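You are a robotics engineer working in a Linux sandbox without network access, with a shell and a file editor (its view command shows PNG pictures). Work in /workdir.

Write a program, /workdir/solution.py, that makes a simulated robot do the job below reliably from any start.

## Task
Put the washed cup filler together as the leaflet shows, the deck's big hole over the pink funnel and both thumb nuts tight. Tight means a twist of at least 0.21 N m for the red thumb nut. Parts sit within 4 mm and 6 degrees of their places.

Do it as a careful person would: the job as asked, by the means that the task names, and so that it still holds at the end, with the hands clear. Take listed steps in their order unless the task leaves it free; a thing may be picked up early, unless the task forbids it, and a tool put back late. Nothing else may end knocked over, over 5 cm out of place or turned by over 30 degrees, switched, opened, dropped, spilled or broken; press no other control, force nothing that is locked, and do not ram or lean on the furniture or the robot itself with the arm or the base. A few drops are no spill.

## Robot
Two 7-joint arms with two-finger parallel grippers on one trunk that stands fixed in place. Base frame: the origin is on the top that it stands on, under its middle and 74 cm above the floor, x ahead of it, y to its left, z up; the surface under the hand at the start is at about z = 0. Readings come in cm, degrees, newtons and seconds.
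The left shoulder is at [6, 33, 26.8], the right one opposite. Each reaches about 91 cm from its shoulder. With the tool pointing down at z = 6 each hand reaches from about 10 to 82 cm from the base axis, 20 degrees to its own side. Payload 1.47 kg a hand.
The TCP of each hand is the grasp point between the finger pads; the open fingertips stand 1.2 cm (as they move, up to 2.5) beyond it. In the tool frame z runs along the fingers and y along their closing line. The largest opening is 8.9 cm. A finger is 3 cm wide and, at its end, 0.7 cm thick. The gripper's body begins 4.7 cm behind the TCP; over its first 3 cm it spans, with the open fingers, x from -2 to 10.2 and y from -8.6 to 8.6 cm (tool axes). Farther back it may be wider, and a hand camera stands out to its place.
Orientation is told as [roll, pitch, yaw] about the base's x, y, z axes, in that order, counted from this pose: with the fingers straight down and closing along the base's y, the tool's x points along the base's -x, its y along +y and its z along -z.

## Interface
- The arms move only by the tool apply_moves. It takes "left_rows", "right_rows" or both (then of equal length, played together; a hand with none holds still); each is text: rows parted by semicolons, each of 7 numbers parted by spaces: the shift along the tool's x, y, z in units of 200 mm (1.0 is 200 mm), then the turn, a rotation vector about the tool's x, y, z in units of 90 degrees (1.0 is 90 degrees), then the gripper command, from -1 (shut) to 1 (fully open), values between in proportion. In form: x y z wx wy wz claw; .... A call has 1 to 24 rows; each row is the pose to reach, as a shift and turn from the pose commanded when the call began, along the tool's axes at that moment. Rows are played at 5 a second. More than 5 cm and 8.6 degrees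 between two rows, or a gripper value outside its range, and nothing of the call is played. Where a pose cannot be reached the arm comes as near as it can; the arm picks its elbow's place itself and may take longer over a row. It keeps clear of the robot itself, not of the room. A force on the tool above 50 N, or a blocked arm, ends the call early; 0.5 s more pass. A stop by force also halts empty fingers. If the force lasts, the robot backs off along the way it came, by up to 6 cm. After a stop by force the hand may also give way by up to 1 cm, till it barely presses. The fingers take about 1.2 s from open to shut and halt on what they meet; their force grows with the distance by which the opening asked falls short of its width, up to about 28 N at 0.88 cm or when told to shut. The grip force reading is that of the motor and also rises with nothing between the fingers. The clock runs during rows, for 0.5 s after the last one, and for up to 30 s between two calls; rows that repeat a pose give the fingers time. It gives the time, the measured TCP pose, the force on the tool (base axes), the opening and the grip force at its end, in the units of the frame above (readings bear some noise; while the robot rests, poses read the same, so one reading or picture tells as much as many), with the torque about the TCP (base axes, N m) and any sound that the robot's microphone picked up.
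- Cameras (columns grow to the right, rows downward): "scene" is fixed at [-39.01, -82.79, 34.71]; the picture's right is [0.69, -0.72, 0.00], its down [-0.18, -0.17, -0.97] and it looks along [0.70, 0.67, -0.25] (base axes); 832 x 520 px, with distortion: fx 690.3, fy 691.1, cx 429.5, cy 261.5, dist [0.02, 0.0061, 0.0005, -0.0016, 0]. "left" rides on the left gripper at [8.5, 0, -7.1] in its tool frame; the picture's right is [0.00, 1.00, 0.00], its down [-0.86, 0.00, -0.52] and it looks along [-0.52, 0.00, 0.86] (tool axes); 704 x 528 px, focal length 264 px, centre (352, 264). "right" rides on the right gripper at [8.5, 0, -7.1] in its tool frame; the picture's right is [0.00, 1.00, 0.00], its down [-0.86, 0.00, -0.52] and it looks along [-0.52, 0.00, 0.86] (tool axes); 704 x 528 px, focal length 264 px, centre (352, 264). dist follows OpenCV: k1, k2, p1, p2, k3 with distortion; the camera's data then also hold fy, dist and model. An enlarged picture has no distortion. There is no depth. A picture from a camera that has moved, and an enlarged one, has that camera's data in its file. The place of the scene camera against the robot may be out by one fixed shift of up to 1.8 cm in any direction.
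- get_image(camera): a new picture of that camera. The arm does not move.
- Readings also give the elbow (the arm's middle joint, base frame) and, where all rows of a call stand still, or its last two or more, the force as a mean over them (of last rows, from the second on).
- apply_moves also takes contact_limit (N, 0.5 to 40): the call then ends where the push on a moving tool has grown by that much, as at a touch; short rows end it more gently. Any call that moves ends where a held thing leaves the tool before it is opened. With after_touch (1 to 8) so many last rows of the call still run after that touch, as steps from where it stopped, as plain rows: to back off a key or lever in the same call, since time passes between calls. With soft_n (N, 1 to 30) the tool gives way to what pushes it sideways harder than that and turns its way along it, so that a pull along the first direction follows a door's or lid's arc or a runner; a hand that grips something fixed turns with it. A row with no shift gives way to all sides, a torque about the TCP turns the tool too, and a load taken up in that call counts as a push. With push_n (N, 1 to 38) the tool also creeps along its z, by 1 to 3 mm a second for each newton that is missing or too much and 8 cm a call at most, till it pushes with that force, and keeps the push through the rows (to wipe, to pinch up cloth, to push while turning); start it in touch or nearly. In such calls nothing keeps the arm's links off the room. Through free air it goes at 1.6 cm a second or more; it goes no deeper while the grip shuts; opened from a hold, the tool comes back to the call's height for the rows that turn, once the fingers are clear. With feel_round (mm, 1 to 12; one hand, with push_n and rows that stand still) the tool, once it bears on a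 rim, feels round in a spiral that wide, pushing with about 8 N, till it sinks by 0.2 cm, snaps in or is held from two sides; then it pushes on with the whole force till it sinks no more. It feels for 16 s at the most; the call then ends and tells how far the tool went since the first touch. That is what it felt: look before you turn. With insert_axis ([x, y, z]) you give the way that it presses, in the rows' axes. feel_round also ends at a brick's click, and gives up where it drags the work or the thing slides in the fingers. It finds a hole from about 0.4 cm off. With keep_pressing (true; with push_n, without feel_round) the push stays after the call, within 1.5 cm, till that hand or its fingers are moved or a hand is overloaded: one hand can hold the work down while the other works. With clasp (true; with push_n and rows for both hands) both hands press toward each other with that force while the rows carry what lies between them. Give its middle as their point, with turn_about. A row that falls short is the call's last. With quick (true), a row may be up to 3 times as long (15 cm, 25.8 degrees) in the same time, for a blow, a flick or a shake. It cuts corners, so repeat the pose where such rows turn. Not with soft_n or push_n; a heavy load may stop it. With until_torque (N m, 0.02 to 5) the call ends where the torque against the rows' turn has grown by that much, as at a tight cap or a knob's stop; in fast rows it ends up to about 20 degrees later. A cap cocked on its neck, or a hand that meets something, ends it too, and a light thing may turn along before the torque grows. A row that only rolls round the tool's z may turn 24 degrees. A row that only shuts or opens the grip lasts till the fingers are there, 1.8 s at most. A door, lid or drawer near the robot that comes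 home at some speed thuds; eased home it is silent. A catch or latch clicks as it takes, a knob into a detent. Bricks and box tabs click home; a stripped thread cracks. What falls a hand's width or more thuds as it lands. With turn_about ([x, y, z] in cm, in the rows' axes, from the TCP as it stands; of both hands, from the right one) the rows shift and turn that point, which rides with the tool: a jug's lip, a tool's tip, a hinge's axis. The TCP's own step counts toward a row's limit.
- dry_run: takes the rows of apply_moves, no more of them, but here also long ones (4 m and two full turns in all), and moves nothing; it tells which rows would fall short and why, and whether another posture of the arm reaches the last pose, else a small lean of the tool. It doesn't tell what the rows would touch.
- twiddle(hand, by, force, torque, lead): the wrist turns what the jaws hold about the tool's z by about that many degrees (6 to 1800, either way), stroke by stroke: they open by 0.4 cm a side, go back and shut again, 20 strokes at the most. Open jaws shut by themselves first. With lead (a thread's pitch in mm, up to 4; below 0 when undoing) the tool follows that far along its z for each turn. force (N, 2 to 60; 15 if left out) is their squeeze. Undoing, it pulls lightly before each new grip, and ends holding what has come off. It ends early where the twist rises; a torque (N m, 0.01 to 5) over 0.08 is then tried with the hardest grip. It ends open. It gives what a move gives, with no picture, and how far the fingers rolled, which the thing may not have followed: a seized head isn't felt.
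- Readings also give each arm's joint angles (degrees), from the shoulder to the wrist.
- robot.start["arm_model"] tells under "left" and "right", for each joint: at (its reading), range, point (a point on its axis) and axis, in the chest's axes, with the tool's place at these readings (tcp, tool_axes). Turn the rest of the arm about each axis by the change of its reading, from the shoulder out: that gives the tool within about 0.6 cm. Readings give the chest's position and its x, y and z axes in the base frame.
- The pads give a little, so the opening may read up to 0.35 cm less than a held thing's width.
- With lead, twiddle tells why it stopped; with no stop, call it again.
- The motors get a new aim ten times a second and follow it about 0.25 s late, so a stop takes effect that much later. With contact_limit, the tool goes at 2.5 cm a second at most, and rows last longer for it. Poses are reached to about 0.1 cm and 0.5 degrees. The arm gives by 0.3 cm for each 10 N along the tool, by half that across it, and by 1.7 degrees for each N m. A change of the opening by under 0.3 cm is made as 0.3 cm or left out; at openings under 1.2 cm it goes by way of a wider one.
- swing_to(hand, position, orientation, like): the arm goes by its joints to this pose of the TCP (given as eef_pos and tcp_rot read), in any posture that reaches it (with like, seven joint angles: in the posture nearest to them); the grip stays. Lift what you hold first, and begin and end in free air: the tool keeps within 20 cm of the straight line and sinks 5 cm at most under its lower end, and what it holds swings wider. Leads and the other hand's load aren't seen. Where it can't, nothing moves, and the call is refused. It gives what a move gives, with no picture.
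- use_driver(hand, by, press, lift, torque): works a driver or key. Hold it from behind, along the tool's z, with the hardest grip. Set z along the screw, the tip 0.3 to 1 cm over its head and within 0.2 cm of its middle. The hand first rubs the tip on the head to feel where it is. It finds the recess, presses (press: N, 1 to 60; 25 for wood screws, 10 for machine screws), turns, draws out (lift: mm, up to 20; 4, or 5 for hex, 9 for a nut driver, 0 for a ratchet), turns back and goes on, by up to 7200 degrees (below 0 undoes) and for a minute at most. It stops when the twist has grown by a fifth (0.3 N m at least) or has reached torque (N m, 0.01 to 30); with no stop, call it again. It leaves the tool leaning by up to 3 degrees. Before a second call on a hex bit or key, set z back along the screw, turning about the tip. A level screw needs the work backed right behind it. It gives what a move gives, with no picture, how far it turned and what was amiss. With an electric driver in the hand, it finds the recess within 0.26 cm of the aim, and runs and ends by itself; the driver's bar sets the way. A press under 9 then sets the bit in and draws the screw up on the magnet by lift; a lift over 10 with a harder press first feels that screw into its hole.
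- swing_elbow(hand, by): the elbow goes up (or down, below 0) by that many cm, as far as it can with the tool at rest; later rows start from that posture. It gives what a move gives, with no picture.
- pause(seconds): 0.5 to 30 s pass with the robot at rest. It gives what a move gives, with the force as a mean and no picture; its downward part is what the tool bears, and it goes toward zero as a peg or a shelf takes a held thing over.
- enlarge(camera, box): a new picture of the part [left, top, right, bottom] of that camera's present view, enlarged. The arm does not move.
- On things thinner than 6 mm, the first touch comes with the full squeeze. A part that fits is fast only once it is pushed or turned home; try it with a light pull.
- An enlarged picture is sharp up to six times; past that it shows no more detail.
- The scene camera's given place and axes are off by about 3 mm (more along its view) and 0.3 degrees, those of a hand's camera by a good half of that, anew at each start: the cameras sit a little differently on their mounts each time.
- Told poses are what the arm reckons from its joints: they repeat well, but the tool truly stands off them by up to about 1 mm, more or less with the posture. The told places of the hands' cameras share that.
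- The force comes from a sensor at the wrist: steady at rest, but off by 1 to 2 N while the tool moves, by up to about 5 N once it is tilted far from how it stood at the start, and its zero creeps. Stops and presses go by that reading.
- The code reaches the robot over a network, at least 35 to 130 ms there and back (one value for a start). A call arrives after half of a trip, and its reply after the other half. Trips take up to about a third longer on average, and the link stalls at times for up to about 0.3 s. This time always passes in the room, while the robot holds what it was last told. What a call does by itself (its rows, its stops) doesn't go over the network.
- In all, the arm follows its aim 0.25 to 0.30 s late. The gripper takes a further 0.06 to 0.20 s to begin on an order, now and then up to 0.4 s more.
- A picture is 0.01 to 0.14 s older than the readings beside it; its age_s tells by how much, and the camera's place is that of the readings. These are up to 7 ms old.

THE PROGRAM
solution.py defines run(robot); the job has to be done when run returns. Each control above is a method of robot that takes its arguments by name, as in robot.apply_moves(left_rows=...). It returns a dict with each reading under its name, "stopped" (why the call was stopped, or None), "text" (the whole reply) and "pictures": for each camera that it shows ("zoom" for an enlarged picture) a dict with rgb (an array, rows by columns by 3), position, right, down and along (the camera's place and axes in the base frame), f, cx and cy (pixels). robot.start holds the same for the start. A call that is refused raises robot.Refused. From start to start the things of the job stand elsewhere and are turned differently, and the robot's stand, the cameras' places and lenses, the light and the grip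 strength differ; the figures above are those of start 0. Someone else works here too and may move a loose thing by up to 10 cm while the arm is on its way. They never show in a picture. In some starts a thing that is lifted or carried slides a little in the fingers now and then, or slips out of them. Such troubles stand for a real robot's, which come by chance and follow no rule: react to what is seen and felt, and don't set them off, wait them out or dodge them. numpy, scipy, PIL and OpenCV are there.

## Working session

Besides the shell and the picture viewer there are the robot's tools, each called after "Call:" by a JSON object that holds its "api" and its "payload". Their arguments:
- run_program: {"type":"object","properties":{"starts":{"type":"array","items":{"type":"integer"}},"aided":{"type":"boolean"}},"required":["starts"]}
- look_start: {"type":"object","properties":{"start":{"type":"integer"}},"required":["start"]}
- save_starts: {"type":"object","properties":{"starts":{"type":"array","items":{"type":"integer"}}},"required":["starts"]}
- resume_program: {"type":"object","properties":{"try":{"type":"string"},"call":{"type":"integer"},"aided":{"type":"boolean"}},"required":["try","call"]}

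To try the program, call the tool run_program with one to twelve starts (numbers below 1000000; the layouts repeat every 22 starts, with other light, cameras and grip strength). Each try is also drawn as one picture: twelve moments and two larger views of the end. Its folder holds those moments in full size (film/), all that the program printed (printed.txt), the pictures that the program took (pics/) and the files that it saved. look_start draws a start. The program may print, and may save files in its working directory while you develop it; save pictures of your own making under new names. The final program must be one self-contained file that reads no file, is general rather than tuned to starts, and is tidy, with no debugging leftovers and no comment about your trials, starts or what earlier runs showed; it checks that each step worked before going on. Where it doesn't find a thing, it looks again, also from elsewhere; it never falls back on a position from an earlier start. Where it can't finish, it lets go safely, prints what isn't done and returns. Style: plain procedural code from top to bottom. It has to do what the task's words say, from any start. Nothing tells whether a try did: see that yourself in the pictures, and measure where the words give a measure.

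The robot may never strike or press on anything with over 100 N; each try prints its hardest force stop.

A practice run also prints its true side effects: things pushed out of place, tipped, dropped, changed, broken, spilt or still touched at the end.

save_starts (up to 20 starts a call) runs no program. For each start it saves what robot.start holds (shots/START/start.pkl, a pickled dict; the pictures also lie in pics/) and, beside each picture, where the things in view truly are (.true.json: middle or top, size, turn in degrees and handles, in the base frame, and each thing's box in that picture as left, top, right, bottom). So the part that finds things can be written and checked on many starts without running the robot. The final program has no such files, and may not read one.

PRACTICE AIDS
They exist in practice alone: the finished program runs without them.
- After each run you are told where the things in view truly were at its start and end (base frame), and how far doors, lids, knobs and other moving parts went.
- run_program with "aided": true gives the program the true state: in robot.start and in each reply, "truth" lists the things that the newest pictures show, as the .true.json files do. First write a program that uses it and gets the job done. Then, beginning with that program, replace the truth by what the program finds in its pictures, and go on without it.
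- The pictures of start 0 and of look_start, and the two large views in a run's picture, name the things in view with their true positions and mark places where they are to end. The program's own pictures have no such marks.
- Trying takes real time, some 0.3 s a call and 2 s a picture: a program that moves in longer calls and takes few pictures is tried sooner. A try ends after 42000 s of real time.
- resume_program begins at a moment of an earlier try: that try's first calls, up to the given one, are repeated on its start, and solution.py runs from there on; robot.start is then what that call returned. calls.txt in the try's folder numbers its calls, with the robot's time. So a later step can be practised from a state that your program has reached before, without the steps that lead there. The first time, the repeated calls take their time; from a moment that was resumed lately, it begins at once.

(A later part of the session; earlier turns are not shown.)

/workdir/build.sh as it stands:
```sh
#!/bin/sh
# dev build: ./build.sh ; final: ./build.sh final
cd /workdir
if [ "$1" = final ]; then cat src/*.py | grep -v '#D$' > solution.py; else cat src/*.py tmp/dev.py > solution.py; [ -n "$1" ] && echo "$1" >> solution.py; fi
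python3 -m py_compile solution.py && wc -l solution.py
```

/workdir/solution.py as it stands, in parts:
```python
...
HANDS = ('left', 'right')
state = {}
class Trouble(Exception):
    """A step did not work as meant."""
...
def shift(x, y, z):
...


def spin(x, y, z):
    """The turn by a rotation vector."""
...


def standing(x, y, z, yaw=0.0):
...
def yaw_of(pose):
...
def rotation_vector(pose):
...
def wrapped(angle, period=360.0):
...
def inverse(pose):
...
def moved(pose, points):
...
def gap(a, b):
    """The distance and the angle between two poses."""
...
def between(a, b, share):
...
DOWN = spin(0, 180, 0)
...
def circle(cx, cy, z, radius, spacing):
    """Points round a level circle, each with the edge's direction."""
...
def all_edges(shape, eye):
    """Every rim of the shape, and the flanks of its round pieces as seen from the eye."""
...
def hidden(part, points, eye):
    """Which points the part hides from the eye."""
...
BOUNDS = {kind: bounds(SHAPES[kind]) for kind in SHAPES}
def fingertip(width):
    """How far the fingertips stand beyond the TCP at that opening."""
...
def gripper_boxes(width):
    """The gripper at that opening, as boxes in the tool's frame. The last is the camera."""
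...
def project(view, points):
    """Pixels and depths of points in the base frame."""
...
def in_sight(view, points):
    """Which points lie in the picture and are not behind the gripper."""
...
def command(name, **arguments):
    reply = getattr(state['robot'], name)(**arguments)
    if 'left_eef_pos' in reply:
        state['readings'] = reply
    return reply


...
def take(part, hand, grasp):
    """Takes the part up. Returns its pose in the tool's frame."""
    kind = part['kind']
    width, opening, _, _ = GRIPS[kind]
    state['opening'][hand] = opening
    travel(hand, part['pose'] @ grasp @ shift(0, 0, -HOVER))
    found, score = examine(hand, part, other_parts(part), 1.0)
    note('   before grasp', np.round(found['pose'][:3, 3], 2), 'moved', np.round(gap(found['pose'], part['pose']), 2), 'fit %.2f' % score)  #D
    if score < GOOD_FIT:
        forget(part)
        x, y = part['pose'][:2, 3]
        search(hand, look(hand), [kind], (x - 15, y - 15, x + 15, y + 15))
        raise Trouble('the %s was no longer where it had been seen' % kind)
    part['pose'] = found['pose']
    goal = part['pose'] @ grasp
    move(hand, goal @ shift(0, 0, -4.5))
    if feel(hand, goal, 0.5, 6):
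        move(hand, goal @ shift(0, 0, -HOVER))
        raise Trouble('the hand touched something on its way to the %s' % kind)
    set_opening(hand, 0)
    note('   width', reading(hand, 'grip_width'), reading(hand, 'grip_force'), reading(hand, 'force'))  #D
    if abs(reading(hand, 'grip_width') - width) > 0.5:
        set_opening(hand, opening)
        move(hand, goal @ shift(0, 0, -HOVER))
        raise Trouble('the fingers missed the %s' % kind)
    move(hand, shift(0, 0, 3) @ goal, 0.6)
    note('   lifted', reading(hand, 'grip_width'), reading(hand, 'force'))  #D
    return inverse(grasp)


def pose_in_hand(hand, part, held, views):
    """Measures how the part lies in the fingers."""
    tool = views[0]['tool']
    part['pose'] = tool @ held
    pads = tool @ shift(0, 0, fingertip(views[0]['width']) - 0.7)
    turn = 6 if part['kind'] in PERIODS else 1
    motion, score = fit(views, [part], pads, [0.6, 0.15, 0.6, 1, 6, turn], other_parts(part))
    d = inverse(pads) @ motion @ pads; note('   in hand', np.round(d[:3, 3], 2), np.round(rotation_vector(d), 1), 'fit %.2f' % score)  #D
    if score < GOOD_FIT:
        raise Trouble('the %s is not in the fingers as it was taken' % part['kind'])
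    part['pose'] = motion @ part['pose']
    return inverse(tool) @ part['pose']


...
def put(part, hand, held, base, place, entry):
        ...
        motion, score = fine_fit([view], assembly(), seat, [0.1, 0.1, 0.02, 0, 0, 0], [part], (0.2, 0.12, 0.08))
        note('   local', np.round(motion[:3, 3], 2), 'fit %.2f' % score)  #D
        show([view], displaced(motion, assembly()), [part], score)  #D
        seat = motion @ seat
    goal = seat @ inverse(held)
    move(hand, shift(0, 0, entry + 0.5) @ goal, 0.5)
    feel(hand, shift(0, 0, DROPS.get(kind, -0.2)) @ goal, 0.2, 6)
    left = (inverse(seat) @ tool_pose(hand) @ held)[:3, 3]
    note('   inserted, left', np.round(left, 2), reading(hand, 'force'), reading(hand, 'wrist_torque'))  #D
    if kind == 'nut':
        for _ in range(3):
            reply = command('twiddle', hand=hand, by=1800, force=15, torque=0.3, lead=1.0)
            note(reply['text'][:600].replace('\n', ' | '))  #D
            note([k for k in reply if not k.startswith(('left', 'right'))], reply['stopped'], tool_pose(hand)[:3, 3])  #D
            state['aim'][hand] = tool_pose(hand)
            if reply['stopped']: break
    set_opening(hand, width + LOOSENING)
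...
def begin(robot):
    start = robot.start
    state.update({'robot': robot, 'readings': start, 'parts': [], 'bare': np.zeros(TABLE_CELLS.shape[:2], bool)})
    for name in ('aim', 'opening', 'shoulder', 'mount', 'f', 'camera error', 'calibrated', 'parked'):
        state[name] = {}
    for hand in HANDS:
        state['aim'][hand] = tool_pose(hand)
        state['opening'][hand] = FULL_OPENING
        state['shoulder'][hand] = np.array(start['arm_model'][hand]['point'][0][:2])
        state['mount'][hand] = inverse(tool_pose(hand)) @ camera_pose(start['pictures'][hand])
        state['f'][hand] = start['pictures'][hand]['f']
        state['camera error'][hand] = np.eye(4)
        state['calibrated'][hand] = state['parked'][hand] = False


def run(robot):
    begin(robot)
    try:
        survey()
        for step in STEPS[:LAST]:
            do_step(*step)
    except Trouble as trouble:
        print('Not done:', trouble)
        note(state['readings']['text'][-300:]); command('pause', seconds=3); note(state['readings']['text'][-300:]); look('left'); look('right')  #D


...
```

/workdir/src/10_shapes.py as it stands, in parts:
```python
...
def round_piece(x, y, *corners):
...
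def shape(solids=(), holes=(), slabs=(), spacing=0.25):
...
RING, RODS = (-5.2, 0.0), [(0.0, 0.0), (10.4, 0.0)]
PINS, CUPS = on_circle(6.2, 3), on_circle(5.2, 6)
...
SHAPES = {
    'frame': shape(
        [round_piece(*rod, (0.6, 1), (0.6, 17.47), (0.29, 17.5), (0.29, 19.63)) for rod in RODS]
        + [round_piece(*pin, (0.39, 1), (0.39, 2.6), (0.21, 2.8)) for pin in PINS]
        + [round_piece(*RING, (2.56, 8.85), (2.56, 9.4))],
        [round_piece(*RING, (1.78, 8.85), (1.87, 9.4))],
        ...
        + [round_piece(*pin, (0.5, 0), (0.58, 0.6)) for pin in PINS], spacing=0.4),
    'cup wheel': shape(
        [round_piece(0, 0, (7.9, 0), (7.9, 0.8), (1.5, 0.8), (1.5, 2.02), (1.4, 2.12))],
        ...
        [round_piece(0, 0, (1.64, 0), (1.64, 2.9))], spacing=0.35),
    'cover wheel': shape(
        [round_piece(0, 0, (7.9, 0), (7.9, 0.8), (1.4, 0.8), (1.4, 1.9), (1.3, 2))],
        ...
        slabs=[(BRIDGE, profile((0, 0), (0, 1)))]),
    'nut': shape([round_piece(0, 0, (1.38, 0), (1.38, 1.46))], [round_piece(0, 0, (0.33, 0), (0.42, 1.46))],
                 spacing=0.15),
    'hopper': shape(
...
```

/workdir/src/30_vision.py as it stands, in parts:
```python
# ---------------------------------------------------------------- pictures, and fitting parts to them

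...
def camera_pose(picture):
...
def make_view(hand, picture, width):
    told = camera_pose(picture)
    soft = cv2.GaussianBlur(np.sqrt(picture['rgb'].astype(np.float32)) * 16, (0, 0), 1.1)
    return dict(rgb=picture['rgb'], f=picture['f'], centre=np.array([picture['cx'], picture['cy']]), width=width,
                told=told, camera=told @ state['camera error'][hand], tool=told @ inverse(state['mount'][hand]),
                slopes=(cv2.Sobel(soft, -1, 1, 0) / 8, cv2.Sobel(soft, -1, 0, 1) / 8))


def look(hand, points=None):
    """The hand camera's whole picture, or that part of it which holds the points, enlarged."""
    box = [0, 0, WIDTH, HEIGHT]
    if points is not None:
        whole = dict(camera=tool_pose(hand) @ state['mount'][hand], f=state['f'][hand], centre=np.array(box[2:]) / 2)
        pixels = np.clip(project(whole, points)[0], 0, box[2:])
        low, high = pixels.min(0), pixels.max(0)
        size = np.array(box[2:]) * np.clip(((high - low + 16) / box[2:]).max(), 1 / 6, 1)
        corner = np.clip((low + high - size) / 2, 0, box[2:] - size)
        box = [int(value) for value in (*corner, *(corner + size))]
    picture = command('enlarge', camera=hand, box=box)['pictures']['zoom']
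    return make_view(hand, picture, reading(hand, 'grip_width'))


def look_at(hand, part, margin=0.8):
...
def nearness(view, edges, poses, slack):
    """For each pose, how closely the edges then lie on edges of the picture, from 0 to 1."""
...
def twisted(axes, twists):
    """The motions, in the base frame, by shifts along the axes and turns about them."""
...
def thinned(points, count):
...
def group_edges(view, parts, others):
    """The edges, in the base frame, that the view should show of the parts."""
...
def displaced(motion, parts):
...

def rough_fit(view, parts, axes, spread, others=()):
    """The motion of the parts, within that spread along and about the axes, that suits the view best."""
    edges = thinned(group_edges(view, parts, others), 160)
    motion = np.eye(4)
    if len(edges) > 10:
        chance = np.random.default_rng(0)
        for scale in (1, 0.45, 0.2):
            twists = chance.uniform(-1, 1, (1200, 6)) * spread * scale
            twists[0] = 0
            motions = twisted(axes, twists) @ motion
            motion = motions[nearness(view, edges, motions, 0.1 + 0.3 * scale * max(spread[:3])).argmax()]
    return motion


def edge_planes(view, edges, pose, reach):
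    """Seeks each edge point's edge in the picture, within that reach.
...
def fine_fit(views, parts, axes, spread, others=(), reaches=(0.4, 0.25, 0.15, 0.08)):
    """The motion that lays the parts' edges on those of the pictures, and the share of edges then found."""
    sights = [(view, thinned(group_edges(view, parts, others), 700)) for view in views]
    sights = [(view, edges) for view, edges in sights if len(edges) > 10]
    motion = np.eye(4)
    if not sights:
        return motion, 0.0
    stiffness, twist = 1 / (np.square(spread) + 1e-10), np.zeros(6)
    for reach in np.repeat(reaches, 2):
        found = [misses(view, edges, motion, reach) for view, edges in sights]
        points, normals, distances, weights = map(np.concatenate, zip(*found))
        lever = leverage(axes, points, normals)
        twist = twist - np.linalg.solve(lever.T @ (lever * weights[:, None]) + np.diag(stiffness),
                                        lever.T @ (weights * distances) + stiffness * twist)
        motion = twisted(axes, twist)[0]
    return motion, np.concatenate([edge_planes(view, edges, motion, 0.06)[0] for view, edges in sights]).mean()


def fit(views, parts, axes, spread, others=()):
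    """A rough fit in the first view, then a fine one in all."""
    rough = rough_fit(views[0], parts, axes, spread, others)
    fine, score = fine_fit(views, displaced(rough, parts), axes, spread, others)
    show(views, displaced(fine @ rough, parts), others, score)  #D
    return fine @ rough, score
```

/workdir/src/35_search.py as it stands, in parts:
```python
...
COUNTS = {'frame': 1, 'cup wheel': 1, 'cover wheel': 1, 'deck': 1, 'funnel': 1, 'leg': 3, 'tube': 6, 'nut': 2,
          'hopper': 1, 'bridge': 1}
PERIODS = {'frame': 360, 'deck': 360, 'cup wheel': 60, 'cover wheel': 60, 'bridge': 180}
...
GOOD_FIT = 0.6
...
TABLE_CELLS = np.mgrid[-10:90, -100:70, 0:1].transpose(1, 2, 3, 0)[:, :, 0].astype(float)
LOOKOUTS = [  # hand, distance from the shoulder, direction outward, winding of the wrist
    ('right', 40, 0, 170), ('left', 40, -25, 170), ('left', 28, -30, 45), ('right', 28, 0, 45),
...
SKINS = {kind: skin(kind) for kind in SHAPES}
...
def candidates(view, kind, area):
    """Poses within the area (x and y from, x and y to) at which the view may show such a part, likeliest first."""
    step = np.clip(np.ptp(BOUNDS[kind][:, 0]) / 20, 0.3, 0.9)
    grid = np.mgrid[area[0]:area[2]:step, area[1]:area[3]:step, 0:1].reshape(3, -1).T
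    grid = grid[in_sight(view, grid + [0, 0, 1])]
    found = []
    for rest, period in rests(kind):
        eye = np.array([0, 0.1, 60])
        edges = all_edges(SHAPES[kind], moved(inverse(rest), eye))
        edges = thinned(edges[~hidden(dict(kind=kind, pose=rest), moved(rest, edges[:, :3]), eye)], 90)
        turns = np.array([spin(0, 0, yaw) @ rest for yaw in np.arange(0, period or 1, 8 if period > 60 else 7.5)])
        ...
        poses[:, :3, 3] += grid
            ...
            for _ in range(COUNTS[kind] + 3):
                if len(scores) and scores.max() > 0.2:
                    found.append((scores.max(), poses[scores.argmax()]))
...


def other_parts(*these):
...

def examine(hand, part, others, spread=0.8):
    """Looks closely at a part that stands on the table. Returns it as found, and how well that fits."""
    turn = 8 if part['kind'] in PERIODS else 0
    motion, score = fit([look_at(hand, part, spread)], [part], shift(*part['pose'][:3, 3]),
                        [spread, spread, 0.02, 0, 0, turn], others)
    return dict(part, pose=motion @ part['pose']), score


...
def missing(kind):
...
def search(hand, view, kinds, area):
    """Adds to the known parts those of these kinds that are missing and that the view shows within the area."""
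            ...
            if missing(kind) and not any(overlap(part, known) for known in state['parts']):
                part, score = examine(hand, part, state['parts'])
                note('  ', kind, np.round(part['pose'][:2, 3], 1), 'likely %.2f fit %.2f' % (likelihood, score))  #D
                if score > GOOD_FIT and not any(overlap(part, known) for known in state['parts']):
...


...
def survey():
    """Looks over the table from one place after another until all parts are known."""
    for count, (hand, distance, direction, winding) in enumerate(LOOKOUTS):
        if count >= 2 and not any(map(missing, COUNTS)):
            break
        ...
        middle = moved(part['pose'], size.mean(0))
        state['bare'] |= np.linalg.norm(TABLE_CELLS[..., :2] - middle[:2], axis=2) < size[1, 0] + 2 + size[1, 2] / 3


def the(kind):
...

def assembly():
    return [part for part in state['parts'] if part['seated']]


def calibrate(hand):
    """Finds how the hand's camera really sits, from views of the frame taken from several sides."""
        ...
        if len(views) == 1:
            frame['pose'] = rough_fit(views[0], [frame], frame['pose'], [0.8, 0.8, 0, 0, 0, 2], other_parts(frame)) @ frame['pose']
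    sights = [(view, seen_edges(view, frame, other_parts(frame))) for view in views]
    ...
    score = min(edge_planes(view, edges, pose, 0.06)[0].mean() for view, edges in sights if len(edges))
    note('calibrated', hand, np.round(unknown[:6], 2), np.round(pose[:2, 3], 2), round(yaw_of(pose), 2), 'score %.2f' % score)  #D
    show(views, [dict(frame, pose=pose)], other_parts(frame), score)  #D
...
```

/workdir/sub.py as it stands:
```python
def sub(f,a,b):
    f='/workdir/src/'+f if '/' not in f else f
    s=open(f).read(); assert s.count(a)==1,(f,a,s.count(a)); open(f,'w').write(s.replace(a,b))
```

View /workdir/tmp/m1.png

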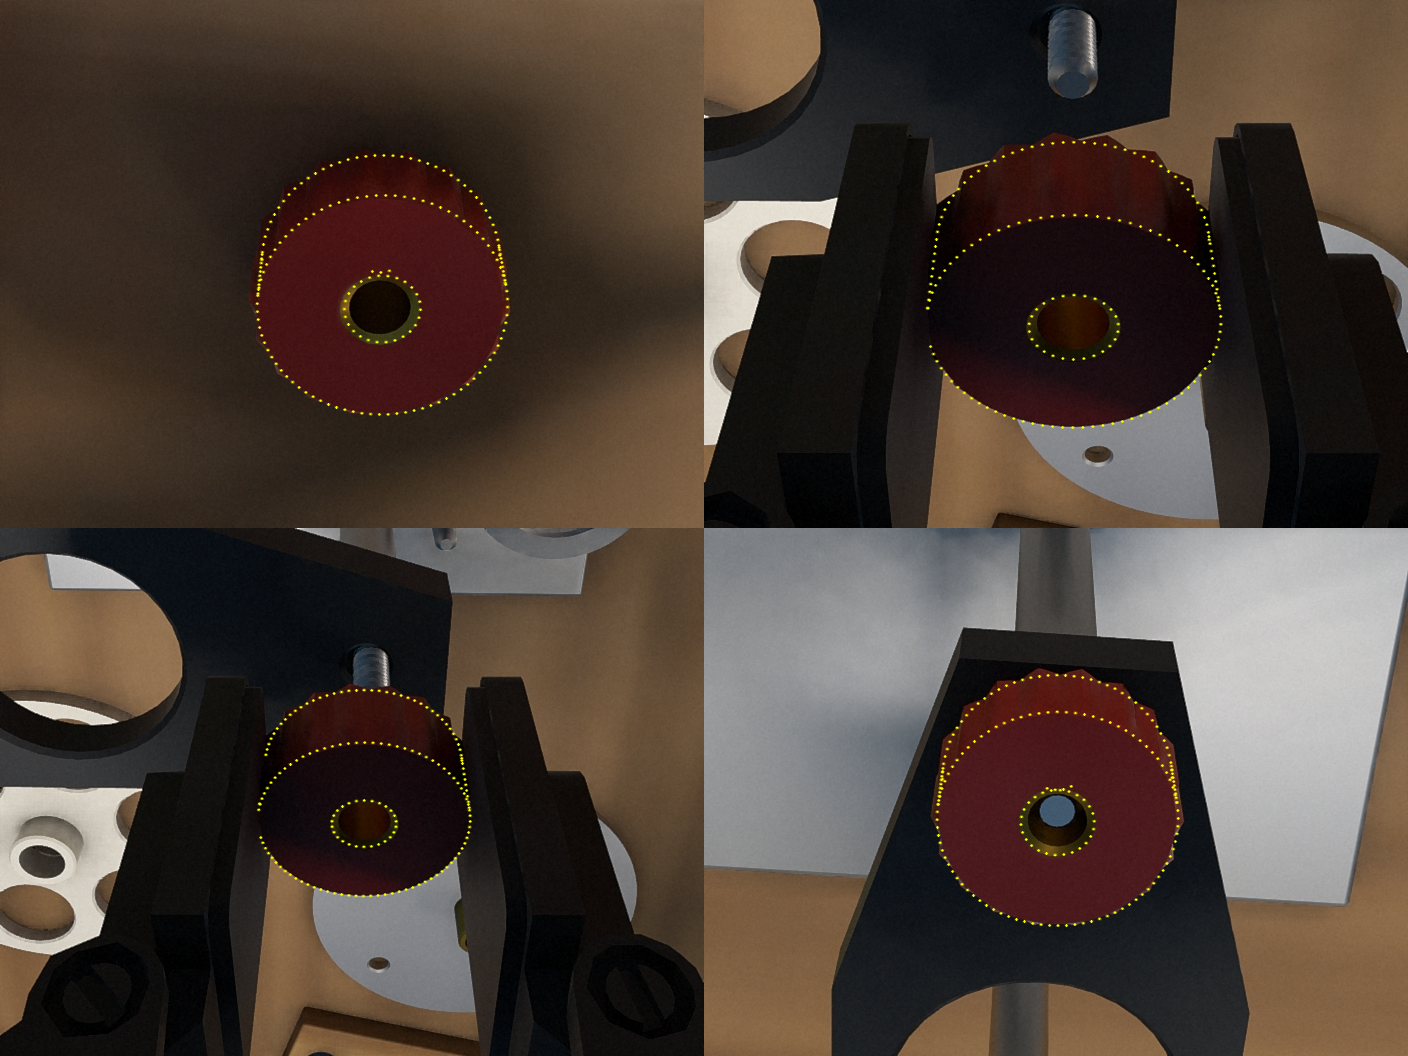

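```bash
cd /workdir && mkdir -p old && cp -r src old/src_v1 && python3 - <<'EOF'
from sub import sub
sub('10_shapes.py',"""    'nut': shape([round_piece(0, 0, (1.38, 0), (1.38, 1.46))], [round_piece(0, 0, (0.33, 0), (0.42, 1.46))],
                 spacing=0.15),""","""    'nut': shape([round_piece(0, 0, (0.7, 0), (0.7, 0.45), (1.41, 0.45), (1.355, 1.5))],
                 [round_piece(0, 0, (0.33, 0), (0.42, 1.5))], spacing=0.15),""")
sub('30_vision.py','''def rough_fit(view, parts, axes, spread, others=()):
    """The motion of the parts, within that spread along and about the axes, that suits the view best."""
    edges = thinned(group_edges(view, parts, others), 160)
    motion = np.eye(4)
    if len(edges) > 10:
        chance = np.random.default_rng(0)
        for scale in (1, 0.45, 0.2):
            twists = chance.uniform(-1, 1, (1200, 6)) * spread * scale
            twists[0] = 0
            motions = twisted(axes, twists) @ motion
            motion = motions[nearness(view, edges, motions, 0.1 + 0.3 * scale * max(spread[:3])).argmax()]
    return motion
''','''def sights_of(views, parts, others, count):
    """Each view that should show something of the parts, with up to that many of their edge points."""
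    sights = [(view, thinned(group_edges(view, parts, others), count)) for view in views]
    return [(view, edges) for view, edges in sights if len(edges) > 10]


def rough_fit(views, parts, axes, spread, others=()):
    """The motion of the parts, within that spread along and about the axes, that suits the views best."""
    sights, motion, chance = sights_of(views, parts, others, 160), np.eye(4), np.random.default_rng(0)
    for scale in (1, 0.45, 0.2) if sights else ():
        twists = chance.uniform(-1, 1, (1200, 6)) * spread * scale
        twists[0] = 0
        motions, slack = twisted(axes, twists) @ motion, 0.1 + 0.3 * scale * max(spread[:3])
        motion = motions[sum(nearness(view, edges, motions, slack) for view, edges in sights).argmax()]
    return motion
''')
sub('30_vision.py','''    sights = [(view, thinned(group_edges(view, parts, others), 700)) for view in views]
    sights = [(view, edges) for view, edges in sights if len(edges) > 10]
    motion = np.eye(4)
    if not sights:''','''    sights, motion = sights_of(views, parts, others, 700), np.eye(4)
    if not sights:''')
sub('30_vision.py','''    """A rough fit in the first view, then a fine one in all."""
    rough = rough_fit(views[0], parts, axes, spread, others)
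    fine, score = fine_fit(views, displaced(rough, parts), axes, spread, others)
    show(views, displaced(fine @ rough, parts), others, score)  #D
    return fine @ rough, score
''','''    """The better of two fine fits: one from where the parts are thought to be, one after a rough fit."""
    motion, score = fine_fit(views, parts, axes, spread, others)
    rough = rough_fit(views, parts, axes, spread, others)
    fine, other_score = fine_fit(views, displaced(rough, parts), axes, spread, others)
    if other_score > score + 0.02:
        motion, score = fine @ rough, other_score
    show(views, displaced(motion, parts), others, score, parts)  #D
    return motion, score
''')
EOF
cat > src/25_motion.py <<'EOF'
# ---------------------------------------------------------------- moving the arms

SIDE = {'left': 1, 'right': -1}
SAFE_HEIGHT = 22.0
TRAVEL_HEIGHT = 24.5
FULL_OPENING = 8.89


def command(name, **arguments):
    state['calls'] = state.get('calls', 0) + 1  #D
    try:
        reply = getattr(state['robot'], name)(**arguments)
    except state['robot'].Refused as refusal:
        raise Trouble('the robot refused a call (%s)' % refusal)
    if 'left_eef_pos' in reply:
        state['readings'] = reply
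    if reply.get('heard'): note('   heard', reply['heard'], reply.get('time'))  #D
    return reply


def reading(hand, name):
    return state['readings'][hand + '_' + name]


def tool_pose(hand):
    pose = shift(*reading(hand, 'eef_pos'))
    pose[:3, :3] = Rotation.from_euler('xyz', reading(hand, 'tcp_rot'), degrees=True).as_matrix()
    return pose @ DOWN


def other_hand(hand):
    return HANDS[1 - HANDS.index(hand)]


def bearing(hand, pose):
    """The pose's distance and direction from the shoulder, and how far the wrist is wound there."""
    dx, dy = pose[:2, 3] - state['shoulder'][hand]
    direction = math.degrees(math.atan2(dy, dx))
    return math.hypot(dx, dy), direction, SIDE[hand] * (yaw_of(pose) - direction) % 360


def present_winding(hand):
    by_joint = reading(hand, 'joint angles')[6] + 180
    return by_joint + wrapped(bearing(hand, state['aim'][hand])[2] - by_joint)


def about_shoulder(hand, distance, direction, height, winding):
    """The upright tool pose with that bearing."""
    turned = standing(*state['shoulder'][hand], height, direction)
    return turned @ standing(distance, 0, 0, SIDE[hand] * winding) @ DOWN


def line(start, end, step=4.0):
    distance, angle = gap(start, end)
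    count = max(1, math.ceil(distance / step), math.ceil(angle / 7.5))
    return [between(start, end, (k + 1) / count) for k in range(count)]


def arc(hand, start, end, winding):
    """The way round the shoulder from start to end, which never winds the wrist past its stops."""
    first = np.array([*bearing(hand, start)[:2], start[2, 3], winding])
    distance, direction, end_winding = bearing(hand, end)
    last = np.array([distance, direction, end[2, 3], end_winding])
    leans = [inverse(about_shoulder(hand, *place)) @ pose for place, pose in ((first, start), (last, end))]
    count = 1
    while True:
        shares = np.arange(count + 1) / count
        poses = [about_shoulder(hand, *(first + (last - first) * s)) @ between(*leans, s) for s in shares]
        excess = (np.array([gap(a, b) for a, b in zip(poses, poses[1:])]) / [4.0, 7.8]).max()
        if excess <= 1:
            return poses[1:]
        count = math.ceil(count * excess)


def raised(pose, rise):
    return shift(0, 0, rise) @ pose


def above(hand, pose, height):
    """The pose, brought up to at least that height and out from under the arm's own shoulder."""
    outward = pose[:2, 3] - state['shoulder'][hand]
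    return shift(*outward * max(0, 21 / np.linalg.norm(outward) - 1), max(0, height - pose[2, 3])) @ pose


def route(hand, start, end, winding, height):
    """The three stretches from start to end: up to the height, across and down."""
    up, over = above(hand, start, height), above(hand, end, height)
    winding += wrapped(bearing(hand, up)[2] - winding)
    return [line(start, up), arc(hand, up, over, winding), line(over, end)]


def rows_for(hand, poses):
    back = inverse(state['aim'][hand])
    claw = np.clip(2 * state['opening'][hand] / FULL_OPENING - 1, -1, 1)
    rows = [[*(back @ pose)[:3, 3] / 20, *rotation_vector(back @ pose) / 90, claw] for pose in poses]
    return {hand + '_rows': '; '.join(' '.join('%.6f' % value for value in row) for row in rows)}


def nearest_on(way, pose):
    """That pose on the way which lies nearest to the given one."""
    choices = [between(a, b, share) for a, b in zip(way, way[1:]) for share in np.linspace(0, 1, 21)]
    return min(choices, key=lambda choice: math.dist(choice[:3, 3], pose[:3, 3]))


def play(hand, poses, **options):
    """Passes through the poses. Returns why the robot stopped early, if it did."""
    for first in range(0, len(poses), 24):
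        some = poses[first:first + 24]
        stopped = command('apply_moves', **rows_for(hand, some), **options)['stopped']
        if stopped:
            note('   stopped:', stopped[:100], reading(hand, 'force'), reading(hand, 'eef_pos'))  #D
            on_line = "on the row's line" in stopped
            state['aim'][hand] = nearest_on([state['aim'][hand], *some], tool_pose(hand)) if on_line else tool_pose(hand)
            return stopped
        state['aim'][hand] = some[-1]
    return None


def reckon(hand):
    """In free air, draws the reckoned aim toward the measured pose. Returns whether the two were close."""
    distance, angle = gap(state['aim'][hand], tool_pose(hand))
    if distance > 0.2 or angle > 0.6: note('   reckon', round(distance, 2), round(angle, 2))  #D
    share = 1 if distance > 0.2 or angle > 0.6 else 0.35
    state['aim'][hand] = between(state['aim'][hand], tool_pose(hand), share)
    return distance < 1.0 and angle < 4.0


def follow(hand, poses):
    """Passes through poses in free air."""
    stopped = play(hand, poses)
    if stopped or not reckon(hand):
        raise Trouble('the %s arm did not get where it was sent (%s)' % (hand, stopped or 'out of reach'))


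def move(hand, goal, step=4.0):
    follow(hand, line(state['aim'][hand], goal, step))


def travel(hand, goal, height=TRAVEL_HEIGHT):
    follow(hand, sum(route(hand, state['aim'][hand], goal, present_winding(hand), height), []))


def feel(hand, goal, step, limit=6):
    """Moves straight toward the goal until something is touched. Returns why it stopped early, if it did."""
    return play(hand, line(state['aim'][hand], goal, step), contact_limit=limit)


def in_reach(hand, goals):
    """Whether the arm can travel to each of the goals in turn; each comes with the height for the way there."""
    poses, winding = [state['aim'][hand]], present_winding(hand)
    for goal, height in goals:
        up, across, down = route(hand, poses[-1], goal, winding, height)
        way = [up[-1], *across[::-1][::len(across) // 4 + 1][::-1], down[-1]] if height else [goal]
        poses += [pose for last, pose in zip([poses[-1], *way], way) if max(gap(last, pose)) > 0.01]
        winding = bearing(hand, across[-1])[2]
    try:
        text = command('dry_run', **rows_for(hand, poses[1:] or poses))['text']
    except Trouble as trouble:
        note('   dry run refused', trouble)  #D
        return False
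    if 'every row is in reach' not in text: note('   dry run:', [np.round(bearing(hand, g)).tolist() for g, h in goals], len(poses) - 1, text[:160])  #D
    return 'every row is in reach' in text


def set_opening(hand, width):
    state['opening'][hand] = width
    return play(hand, [state['aim'][hand]])


def raise_elbow(hand):
    """Swings the elbow back to the middle, where the wrist has all its room to turn."""
    last = np.inf
    while 15 < abs(reading(hand, 'joint angles')[2]) < last - 4:
        last = abs(reading(hand, 'joint angles')[2])
        command('swing_elbow', hand=hand, by=20)
        reckon(hand)


def park(hand):
    if not state['parked'][hand]:
        travel(hand, about_shoulder(hand, 30, SIDE[hand] * 45, 38, np.clip(present_winding(hand), 70, 290)), 30)
        state['parked'][hand] = True


def clear_way_for(hand):
    park(other_hand(hand))
    state['parked'][hand] = False
    raise_elbow(hand)


EOF
cat > src/50_plan.py <<'EOF'
# ---------------------------------------------------------------- choosing how to hold a part

GRIPS = {  # width, opening on the way there, height of the fingertips on the part, distance from its axis
    'funnel': (5.3, 7.2, 3.5, 0), 'leg': (1.8, 3.4, 9.2, 0), 'deck': (1.94, 4.0, 0.85, 0),
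    'cup wheel': (3.0, 4.8, 1.02, 0), 'tube': (4.2, 5.8, 1.2, 0), 'cover wheel': (2.8, 4.6, 1.02, 0),
    'bridge': (5.6, 7.2, 0.2, 0), 'nut': (2.8, 4.4, 0.25, 0), 'hopper': (0.75, 2.4, 8.45, 4.93)}
LOOSENING = 0.75
LET_GO_HEIGHTS = {'tube': 0.65, 'nut': 0.55}
YAWS = np.arange(0, 360, 10)
LEANS = (0, -10, 10, -18, 18, -26, 26)


def outline(kind):
    points = np.vstack([all_edges(SHAPES[kind], eye)[:, :3] for eye in ([99, 0, 0], [0, 99, 0])])
    return points[np.unique(np.rint(points / 0.7), axis=0, return_index=True)[1]]


OUTLINES = {kind: outline(kind) for kind in SHAPES}


def grasp_pose(kind, yaw, lean):
    """The tool's pose in the part's frame."""
    width, _, height, outward = GRIPS[kind]
    pads = standing(0, 0, height + 0.5 + 1.4 * abs(math.sin(math.radians(lean))), yaw) @ shift(0, outward, 0)
    return pads @ spin(0, lean, 0) @ DOWN @ shift(0, 0, 0.5 - fingertip(width))


def obstacle_points(part):
    """Points on all other parts and on the robot's own feet."""
    points = [moved(thing['pose'], OUTLINES[thing['kind']]) for thing in other_parts(part)]
    for x, y in state['shoulder'].values():
        points += [circle(x, y, z, radius, 1.5)[:, :3] for z, radius in ((1.5, 7), (6, 6), (11, 6), (16, 6), (21, 8))]
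    return np.vstack(points + [circle(0, 0, z, 7.5, 1.5)[:, :3] for z in (3, 7, 10.5)])


def pose_cost(hand, pose, width, obstacles):
    """How awkward it is to bring the gripper, at that opening, down to the pose."""
    distance, _, winding = bearing(hand, pose)
    leaning_in = -np.dot(pose[:2, 2], pose[:2, 3] - state['shoulder'][hand]) / distance
    reach = distance + 24 * leaning_in
    if not (35 < winding < 325 and 17 < reach < 71):
        return np.inf
    boxes = gripper_boxes(width)
    local = moved(inverse(pose), obstacles)
    local = local[(abs(local[:, :2]) < 14).all(1) & (local[:, 2] < 7)][:, None]
    outside = np.maximum(0, np.maximum(boxes[:, 0] * [1, 1, 0] - [0, 0, 30] - local, local - boxes[:, 1]))
    corners = moved(pose, np.vstack([boxes[4:, 1], boxes[4:, 1] * [1, -1, 1]]))
    clearance = min(np.linalg.norm(outside, axis=2).min(initial=9), corners[:, 2].min() - 1)
    cells = np.clip(np.rint(corners[:, :2] - TABLE_CELLS[0, 0, :2]).astype(int), 0, np.array(state['bare'].shape) - 1)
    unknown = ~state['bare'][tuple(cells.T)] & (corners[:, 2] < 20)
    from_other_arm = bearing(other_hand(hand), pose)[0]
    return (30 * (clearance < 0.05) + 4 * max(0, 1.5 - clearance) ** 2 + 0.3 * max(0, 3.5 - clearance)
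            + 0.3 * unknown.sum() + (max(0, abs(winding - 180) - 100) / 30) ** 2 + (max(0, reach - 52) / 10) ** 2
            + (max(0, 23 - reach) / 3) ** 2 + (max(0, 22 - from_other_arm) / 5) ** 2)


def height_of(part):
    return np.ptp(moved(part['pose'], OUTLINES[part['kind']])[:, 2])


def carrying_height(grasp):
    return SAFE_HEIGHT + grasp[2, 3]


def grasp_costs(part, seat, hand, lean):
    """The cost of each way to move the part: by the hand's yaw on it, and by the hand's yaw on the seat."""
    kind = part['kind']
    width, opening, _, _ = GRIPS[kind]
    obstacles = obstacle_points(part)
    grasps = [grasp_pose(kind, yaw, lean) for yaw in YAWS]
    starts = [part['pose'] @ grasp for grasp in grasps]
    ends = [raised(seat, LET_GO_HEIGHTS.get(kind, 0.2) - 0.2) @ grasp for grasp in grasps]
    taking = np.array([pose_cost(hand, pose, opening, obstacles) for pose in starts])[:, None]
    putting = np.array([pose_cost(hand, pose, width + LOOSENING, obstacles) for pose in ends])
    first, last = (np.array([bearing(hand, pose)[2] for pose in poses]) for poses in (starts, ends))
    winding = abs(first[:, None] - present_winding(hand)) + 2 * abs(last - first[:, None])
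    costs = taking + putting + winding / 400 + abs(lean) / 10 + 0.5 * state['parked'][hand]
    costs[(YAWS - YAWS[:, None]) % PERIODS.get(kind, 10) != 0] = np.inf
    if kind == 'bridge':
        costs[YAWS % 180 != 0] = np.inf
    return costs


def choose_grasp(part, seat, leans):
    """The handiest hand and grasp that reach, and the turn of the part on its seat that goes with them."""
    holds = [(hand, lean) for hand in HANDS for lean in leans]
    costs = np.array([grasp_costs(part, seat, *hold) for hold in holds])
    for _ in range(40):
        if costs.min() > 30:
            break
        hold, first, last = np.unravel_index(costs.argmin(), costs.shape)
        hand, lean = holds[hold]
        grasp, turn = grasp_pose(part['kind'], YAWS[first], lean), spin(0, 0, YAWS[last] - YAWS[first])
        clear_way_for(hand)
        taking = [(part['pose'] @ grasp, TRAVEL_HEIGHT), (raised(part['pose'] @ grasp, height_of(part) + 1.5), 0)]
        if in_reach(hand, taking + [(seat @ turn @ grasp, carrying_height(grasp) + 1.5)]):
            note('grasp', hand, 'cost %.1f' % costs.min(), 'lean', lean, 'pick', np.round(bearing(hand, part['pose'] @ grasp)), 'put', np.round(bearing(hand, seat @ turn @ grasp)), 'yaw', YAWS[last], 'j3', reading(hand, 'joint angles')[2])  #D
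            return hand, grasp, turn
        if in_reach(hand, taking):
            costs[hold][:, abs(wrapped(YAWS - YAWS[last])) < 25] = np.inf
        else:
            costs[hold][abs(wrapped(YAWS - YAWS[first])) < 25] = np.inf
        costs[[other != hand for other, _ in holds]] += 0.3
    raise Trouble('no way was found to take the %s to its place' % part['kind'])


EOF
cat > src/60_job.py <<'EOF'
# ---------------------------------------------------------------- taking a part and putting it in its place

STEPS = [  # the part, the part that its place is measured from, its place there, and the height at which it engages
    ('funnel', 'frame', standing(*RING, 7.0), 2.4),
    *[('leg', 'frame', standing(*pin, 1.0), 1.8) for pin in PINS],
    ('deck', 'frame', standing(0, 0, 12.45), 7.25),
    ('cup wheel', 'frame', standing(0, 0, 13.05), 6.65),
    *[('tube', 'cup wheel', standing(*cup, 0.05), 0.75) for cup in CUPS],
    ('cover wheel', 'cup wheel', standing(0, 0, 2.2), 4.45),
    ('bridge', 'frame', standing(5.2, 0, 17.5), 2.2),
    *[('nut', 'frame', standing(*rod, 18.5), 1.2) for rod in RODS],
    ('hopper', 'frame', standing(5.2, 0, 16.3), 2.2)]
TURNING = ('cup wheel', 'tube', 'cover wheel')
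NUT_TORQUE = 0.3


def recheck_near(hand, spot):
    """Looks whether the loose parts near the spot are still where they were seen. Returns whether they are."""
    view, unchanged = look(hand), True
    for part in loose_parts():
        points, eye = moved(part['pose'], SKINS[part['kind']]), view['camera'][:3, 3]
        covered = np.any([hidden(thing, points, eye) for thing in other_parts(part)], 0)
        if math.dist(part['pose'][:2, 3], spot) < 25 and in_sight(view, points).all() and covered.mean() < 0.3:
            found, score = refit([view], part, 0.8)
            if score < GOOD_FIT + 0.1:
                found, score = refit([look_at(hand, part)], part, 0.8)
                note('   recheck', part['kind'], np.round(part['pose'][:2, 3], 1), 'fit %.2f' % score)  #D
            if score > GOOD_FIT:
                part['pose'] = found['pose']
            else:
                forget(part)
                x, y = part['pose'][:2, 3]
                search(hand, view, [part['kind']], (x - 15, y - 15, x + 15, y + 15))
                unchanged = False
    return unchanged


def holding(hand, kind):
    return state['opening'][hand] == 0 and abs(reading(hand, 'grip_width') - GRIPS[kind][0]) < 0.5


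def take(part, hand, grasp):
    kind = part['kind']
    opening = state['opening'][hand] = GRIPS[kind][1]
    travel(hand, above(hand, part['pose'] @ grasp, TRAVEL_HEIGHT))
    if not recheck_near(hand, part['pose'][:2, 3]):
        raise Trouble('something near the %s has been moved' % kind)
    hover = BOUNDS[kind][1, 2] - GRIPS[kind][2] + 2.0
    move(hand, raised(part['pose'] @ grasp, hover))
    found, score = refit([look_at(hand, part, 1.0)], part, 1.0)
    note('   before grasp', np.round(found['pose'][:3, 3], 2), 'moved', np.round(gap(found['pose'], part['pose']), 2), 'fit %.2f' % score)  #D
    if score < GOOD_FIT:
        raise Trouble('the %s is no longer where it was seen' % kind)
    part['pose'] = found['pose']
    goal = part['pose'] @ grasp
    move(hand, raised(goal, hover - 1.0), 1.0)
    if feel(hand, goal, 0.5) or not reckon(hand):
        raise Trouble('the hand touched something on its way to the %s' % kind)
    set_opening(hand, 0)
    note('   width', reading(hand, 'grip_width'), reading(hand, 'grip_force'), reading(hand, 'force'))  #D
    if not holding(hand, kind):
        set_opening(hand, opening)
        raise Trouble('the fingers missed the %s' % kind)
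    state['load'] = dict(hand=hand, part=part, held=inverse(grasp), home=part['pose'])
    if 1: pose_in_hand(look_at(hand, part)); state['load']['held'] = inverse(grasp)  #D
    follow(hand, line(goal, raised(goal, 2.4), 0.6) + line(raised(goal, 2.4), raised(goal, height_of(part) + 1.5), 2.5))


def held_part():
    """The part in the fingers, with its pose brought up to date."""
    load = state['load']
    load['part']['pose'] = tool_pose(load['hand']) @ load['held']
    return load['part']


def pose_in_hand(view):
    """Measures how the part lies in the fingers."""
    part = held_part()
    pads = view['tool'] @ shift(0, 0, fingertip(view['width']) - 0.7)
    turn = 6 if part['kind'] in PERIODS else 1
    motion, score = fit([view], [part], pads, [0.6, 0.15, 0.6, 1, 6, turn], other_parts(part))
    if score < GOOD_FIT + 0.1:
        wider, wider_score = fit([view], [part], pads, [1.2, 0.2, 1.5, 2, 20, 2 * turn], other_parts(part))
        if wider_score > score:
            motion, score = wider, wider_score
    d = inverse(pads) @ motion @ pads; note('   in hand', np.round(d[:3, 3], 2), np.round(rotation_vector(d), 1), 'fit %.2f' % score, reading(state['load']['hand'], 'grip_width'))  #D
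    if score < GOOD_FIT - 0.1:
        raise Trouble('the %s is not in the fingers as it was taken' % part['kind'])
    part['pose'] = motion @ part['pose']
    state['load']['held'] = inverse(view['tool']) @ part['pose']


def locate_assembly(hand):
    """Measures anew where the frame stands and how far the wheels on it are turned."""
    frame, spread, best = the('frame'), 0.6, 0
    view = look_at(hand, frame, 1.0)
    for turning in (True, False):
        group = [part for part in assembly() if (part['kind'] in TURNING) == turning]
        if group:
            turn = 4 if turning else 2
            motion, score = fit([view], group, frame['pose'], [spread, spread, 0, 0, 0, turn], other_parts(*group))
            note('   assembly', turning, np.round((motion @ frame['pose'])[:2, 3], 2), round(yaw_of(motion @ group[0]['pose']), 2), 'fit %.2f' % score)  #D
            if score > GOOD_FIT - 0.1:
                slide = shift(*(motion @ frame['pose'] - frame['pose'])[:3, 3])
                for part in assembly():
                    part['pose'] = (motion if (part['kind'] in TURNING) == turning else slide) @ part['pose']
                spread, best = 0.01, max(best, score)
    if not best:
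        raise Trouble('the frame is not where it was seen')


def carry_over(seat):
    """Carries the part to where both it and the assembly can be seen, and measures the two."""
    hand, held = state['load']['hand'], state['load']['held']
    height = carrying_height(inverse(held))
    over = above(hand, seat @ inverse(held), height)
    if BOUNDS[held_part()['kind']][1, 1] > 5:
        sides = [over @ shift(0, side, 0) for side in (-17, 17)]
        sides.sort(key=lambda pose: abs(bearing(hand, pose)[0] - 40) + 100 * (abs(bearing(hand, pose)[2] - 180) > 150))
        over = next((pose for pose in sides if in_reach(hand, [(pose, height), (over, height)])), over)
    travel(hand, over, height)
    pose_in_hand(look_at(hand, held_part()))
    locate_assembly(hand)


def press_home(hand, goal):
    """Lowers the tool to the goal, giving way to pushes from the side. Returns how far above the goal it ends."""
    at_rest = np.array(reading(hand, 'force'))
    for _ in range(10):
        start, before = state['aim'][hand], tool_pose(hand)[2, 3]
        give = 0.02 * np.clip(reading(hand, 'force') - at_rest, -6, 6)
        goal, start = (shift(*give[:2], 0) @ pose for pose in (goal, start))
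        stopped = play(hand, [start] + line(start, raised(goal, -0.2), 0.25), contact_limit=6)
        left = tool_pose(hand)[2, 3] - goal[2, 3]
        if not stopped or left < 0.2 or before - tool_pose(hand)[2, 3] < 0.05 and np.hypot(*give[:2]) < 0.025:
            break
    note('   pressed, left %.2f' % left, reading(hand, 'force'), reading(hand, 'wrist_torque'))  #D
    return left


def put(base, place, entry):
    """Puts the held part in its place on the base."""
    hand, part = state['load']['hand'], state['load']['part']
    kind = part['kind']
    wide = BOUNDS[kind][1, 1] > 5
    carry_over(base['pose'] @ place)
    seat = base['pose'] @ place
    travel(hand, raised(seat, SAFE_HEIGHT - seat[2, 3]) @ inverse(state['load']['held']), SAFE_HEIGHT)
    for aside in ((0, 0, 0), (0, 0, 0), (0.12, 0, 2), (-0.12, 0, -2), (0, 0.12, 0), (0, -0.12, 0)):
        seat = base['pose'] @ place
        move(hand, raised(seat, entry + 1.0) @ inverse(state['load']['held']), 2)
        view = look_at(hand, held_part(), 0.8 if wide else 2.0)
        pose_in_hand(view)
        if not wide:
            motion, score = fine_fit([view], assembly(), seat, [0.1, 0.1, 0, 0, 0, 0], [part], (0.2, 0.12, 0.08))
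            note('   local', np.round(motion[:3, 3], 2), 'fit %.2f' % score)  #D
            show([view], displaced(motion, assembly()), [part], score)  #D
            seat = motion @ seat
        goal = seat @ standing(*aside[:2], 0, aside[2]) @ inverse(state['load']['held'])
        move(hand, raised(goal, entry + 0.6), 0.5)
        left = press_home(hand, raised(goal, LET_GO_HEIGHTS.get(kind, 0)))
        if not holding(hand, kind):
            raise Trouble('the %s slipped out of the fingers' % kind)
        if left < 0.3:
            return
        move(hand, raised(state['aim'][hand], entry + 0.8 - left), 1)
    raise Trouble('the %s does not go into its place' % kind)


def tighten(hand):
    """Screws the held nut down."""
    for _ in range(6):
        reply = command('twiddle', hand=hand, by=1800, force=15, torque=NUT_TORQUE, lead=1.0)
        note('   twiddle', reply['stopped'], reply['fingers rolled'], reply['strokes'], reading(hand, 'eef_pos'), reading(hand, 'tcp_rot'), reading(hand, 'grip_width'), reply['text'][-330:].replace('\n', ' | '))  #D
        state['aim'][hand], state['opening'][hand] = tool_pose(hand), reading(hand, 'grip_width')
        if reply['stopped']:
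            return 'rose to the torque' in reply['stopped']
    return False


def let_go(hand, kind):
    set_opening(hand, max(state['opening'][hand], GRIPS[kind][0] + LOOSENING))
    state['load'] = None
    start = state['aim'][hand]
    follow(hand, line(start, raised(start, 3), 1) + line(raised(start, 3), above(hand, raised(start, 6), TRAVEL_HEIGHT)))


def check_seated(hand, part, seat):
    """Looks whether the part that has been let go sits in its place."""
    part['pose'] = seat
    turn = 5 if part['kind'] in PERIODS else 0
    motion, score = fit([look_at(hand, part)], [part], seat, [0.15, 0.15, 0.7, 2, 2, turn], other_parts(part))
    distance, angle = gap(motion @ seat, seat)
    d = inverse(seat) @ motion @ seat; note('   check', np.round(d[:3, 3], 2), np.round(rotation_vector(d), 1), 'fit %.2f' % score)  #D
    if score < GOOD_FIT or distance > 0.38 or angle > 4.5:
        part['pose'] = motion @ seat
        raise Trouble('the %s does not sit in its place' % part['kind'])


def do_step(number):
    kind, base_kind, place, entry = STEPS[number]
    note('==', number, kind, 'time', round(state['readings']['time']), 'calls', state['calls']); keep_state(number)  #D
    if state['stale'] or not loose_parts(kind) or missing('frame'):
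        survey()
    if not loose_parts(kind) or missing('frame'):
        raise Trouble('the %s was not found' % ('frame' if missing('frame') else kind))
    base = the(base_kind)
    part = max(loose_parts(kind), key=lambda part: min(bearing(hand, part['pose'])[0] for hand in HANDS))
    hand, grasp, turn = choose_grasp(part, base['pose'] @ place, [0] if kind == 'nut' else LEANS)
    if not state['calibrated'][hand]:
        calibrate(hand)
        raise_elbow(hand)
    take(part, hand, grasp)
    put(base, place @ turn, entry)
    tight = kind != 'nut' or tighten(hand)
    let_go(hand, kind)
    check_seated(hand, part, base['pose'] @ place @ turn)
    if not tight:
        raise Trouble('the nut did not come tight')
    part['seated'] = True


def recover():
    """Frees the hands and brings them up."""
    load, state['load'] = state['load'], None
    if load:
        hand, part = load['hand'], load['part']
        if holding(hand, part['kind']):
            goal = load['home'] @ inverse(load['held'])
            travel(hand, raised(goal, 3.5), carrying_height(inverse(load['held'])))
            feel(hand, goal, 0.3)
            let_go(hand, part['kind'])
            part['pose'] = load['home']
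        else:
            forget(part)
            if 1: command('pause', seconds=1); show([look(hand)], [part], [], 0)  #D
    for hand in HANDS:
        if not state['parked'][hand]:
            move(hand, above(hand, state['aim'][hand], TRAVEL_HEIGHT), 2)


def begin(robot):
    start = robot.start
    state.update(robot=robot, readings=start, parts=[], load=None, stale=True, step=0)
    state['bare'] = np.zeros(TABLE_CELLS.shape[:2], bool)
    for name in ('aim', 'opening', 'shoulder', 'mount', 'f', 'camera error', 'calibrated', 'parked'):
        state[name] = {}
    if resumed(robot): return  #D
    state['calls'] = 0  #D
    for hand in HANDS:
        state['aim'][hand] = tool_pose(hand)
        state['opening'][hand] = FULL_OPENING
        state['shoulder'][hand] = np.array(start['arm_model'][hand]['point'][0][:2])
        state['mount'][hand] = inverse(tool_pose(hand)) @ camera_pose(start['pictures'][hand])
        state['f'][hand] = start['pictures'][hand]['f']
        state['camera error'][hand] = np.eye(4)
        state['calibrated'][hand] = state['parked'][hand] = False


def run(robot):
    begin(robot)
    failures = 0
    while state['step'] < len(STEPS):
        try:
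            if failures:
                recover()
            do_step(state['step'])
            state['step'], failures = state['step'] + 1, 0
        except Trouble as trouble:
            note('TROUBLE', trouble)  #D
            failures += 1
            if failures > 3:
                print('Not done:', trouble)
                break
    for hand in HANDS:
        park(hand)
EOF
python3 - <<'EOF'
import sys; sys.path.insert(0,'/workdir')
from sub import sub
sub('35_search.py','''def examine(hand, part, others, spread=0.8):
    """Looks closely at a part that stands on the table. Returns it as found, and how well that fits."""
    turn = 8 if part['kind'] in PERIODS else 0
    motion, score = fit([look_at(hand, part, spread)], [part], shift(*part['pose'][:3, 3]),
                        [spread, spread, 0.02, 0, 0, turn], others)
    return dict(part, pose=motion @ part['pose']), score
''','''def loose_parts(kind=None):
    return [part for part in state['parts'] if not part['seated'] and kind in (None, part['kind'])]


def forget(part):
    state['parts'], state['stale'] = other_parts(part), True


def refit(views, part, spread):
    """The part as the views show it near where it is thought to stand, and how well that fits."""
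    turn = 8 if part['kind'] in PERIODS else 0
    motion, score = fit(views, [part], shift(*part['pose'][:3, 3]), [spread, spread, 0, 0, 0, turn], other_parts(part))
    return dict(part, pose=motion @ part['pose']), score
''')
sub('35_search.py',"part, score = examine(hand, part, state['parts'])","part, score = refit([look_at(hand, part)], part, 0.8)")
sub('35_search.py',"if count >= 2 and not any(map(missing, COUNTS)):","if not any(map(missing, COUNTS)) and (count >= 2 or state['step']):")
sub('35_search.py',"""< size[1, 0] + 2 + size[1, 2] / 3
""","""< size[1, 0] + 2 + size[1, 2] / 3
    state['stale'] = False
""")
sub('35_search.py',"rough_fit(views[0], [frame]","rough_fit(views, [frame]")
sub('35_search.py',"if len(scores) and scores.max() > 0.2:","if len(scores) and scores.max() > 0.27:")
EOF
cat > tmp/dev.py <<'EOF'


# ---- development only
import time as _time, pickle as _pickle, base64 as _b64
RESUME = None
_log = open('log.txt', 'w')
_shown = [0]
def note(*words):
    print(*words, file=_log, flush=True)
def show(views, parts, others, score, prior=None):
    for view in views:
        if view['f'] < 300 and score > 0.7: continue
        im = np.ascontiguousarray(view['rgb'][..., ::-1])
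        if len(parts) == 1 and prior:
            with open('v%03d.pkl' % _shown[0], 'wb') as f:
                _pickle.dump(dict(jpg=cv2.imencode('.jpg', im, [1, 93])[1], kind=parts[0]['kind'], pose=parts[0]['pose'], prior=prior[0]['pose'], others=others,
                                  **{k: view[k] for k in ('f', 'centre', 'width', 'told', 'camera', 'tool')}), f)
        e = group_edges(view, parts, others)
        if len(e) > 10:
            ok = edge_planes(view, e, np.eye(4), 0.06)[0]
            for u, k in zip(project(view, e[:, :3])[0] - .5, ok):
                cv2.circle(im, (int(u[0] * 8), int(u[1] * 8)), 8, (0, 255, 255) if k else (255, 0, 255), -1, cv2.LINE_AA, 3)
        cv2.putText(im, '%d %s %.2f' % (_shown[0], parts[0]['kind'], score), (5, 20), 0, .7, (255, 255, 0), 2)
        cv2.imwrite('v%03d.jpg' % _shown[0], im, [1, 80])
        _log.write('[v%d]' % _shown[0]); _shown[0] += 1
def keep_state(number):
    with open('state%d.pkl' % state['calls'], 'wb') as f:
        _pickle.dump({k: ({a: b for a, b in v.items() if a != 'pictures'} if k == 'readings' else v) for k, v in state.items() if k != 'robot'}, f)
def resumed(robot):
    if RESUME:
        state.update(_pickle.loads(_b64.b64decode(RESUME)))
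    return bool(RESUME)
np.set_printoptions(suppress=True, linewidth=200)
EOF
cat > resume.sh <<'EOF'
#!/bin/sh
# ./resume.sh runs/NNN_startS CALL
cd /workdir; ./build.sh; echo "RESUME = '$(base64 -w0 $1/state$2.pkl)'" >> solution.py
EOF
chmod +x resume.sh; ./build.sh; python3 -c "
import os; os.chdir('/tmp')
exec(open('/workdir/solution.py').read()); print({k:len(v) for k,v in OUTLINES.items()})"; python3 -m pyflakes solution.py 2>&1 | head
```

```text
1235 solution.py
{'frame': 523, 'funnel': 144, 'leg': 82, 'deck': 254, 'cup wheel': 421, 'tube': 116, 'cover wheel': 438, 'bridge': 152, 'nut': 50, 'hopper': 288}
python3.13: No module named pyflakes
```

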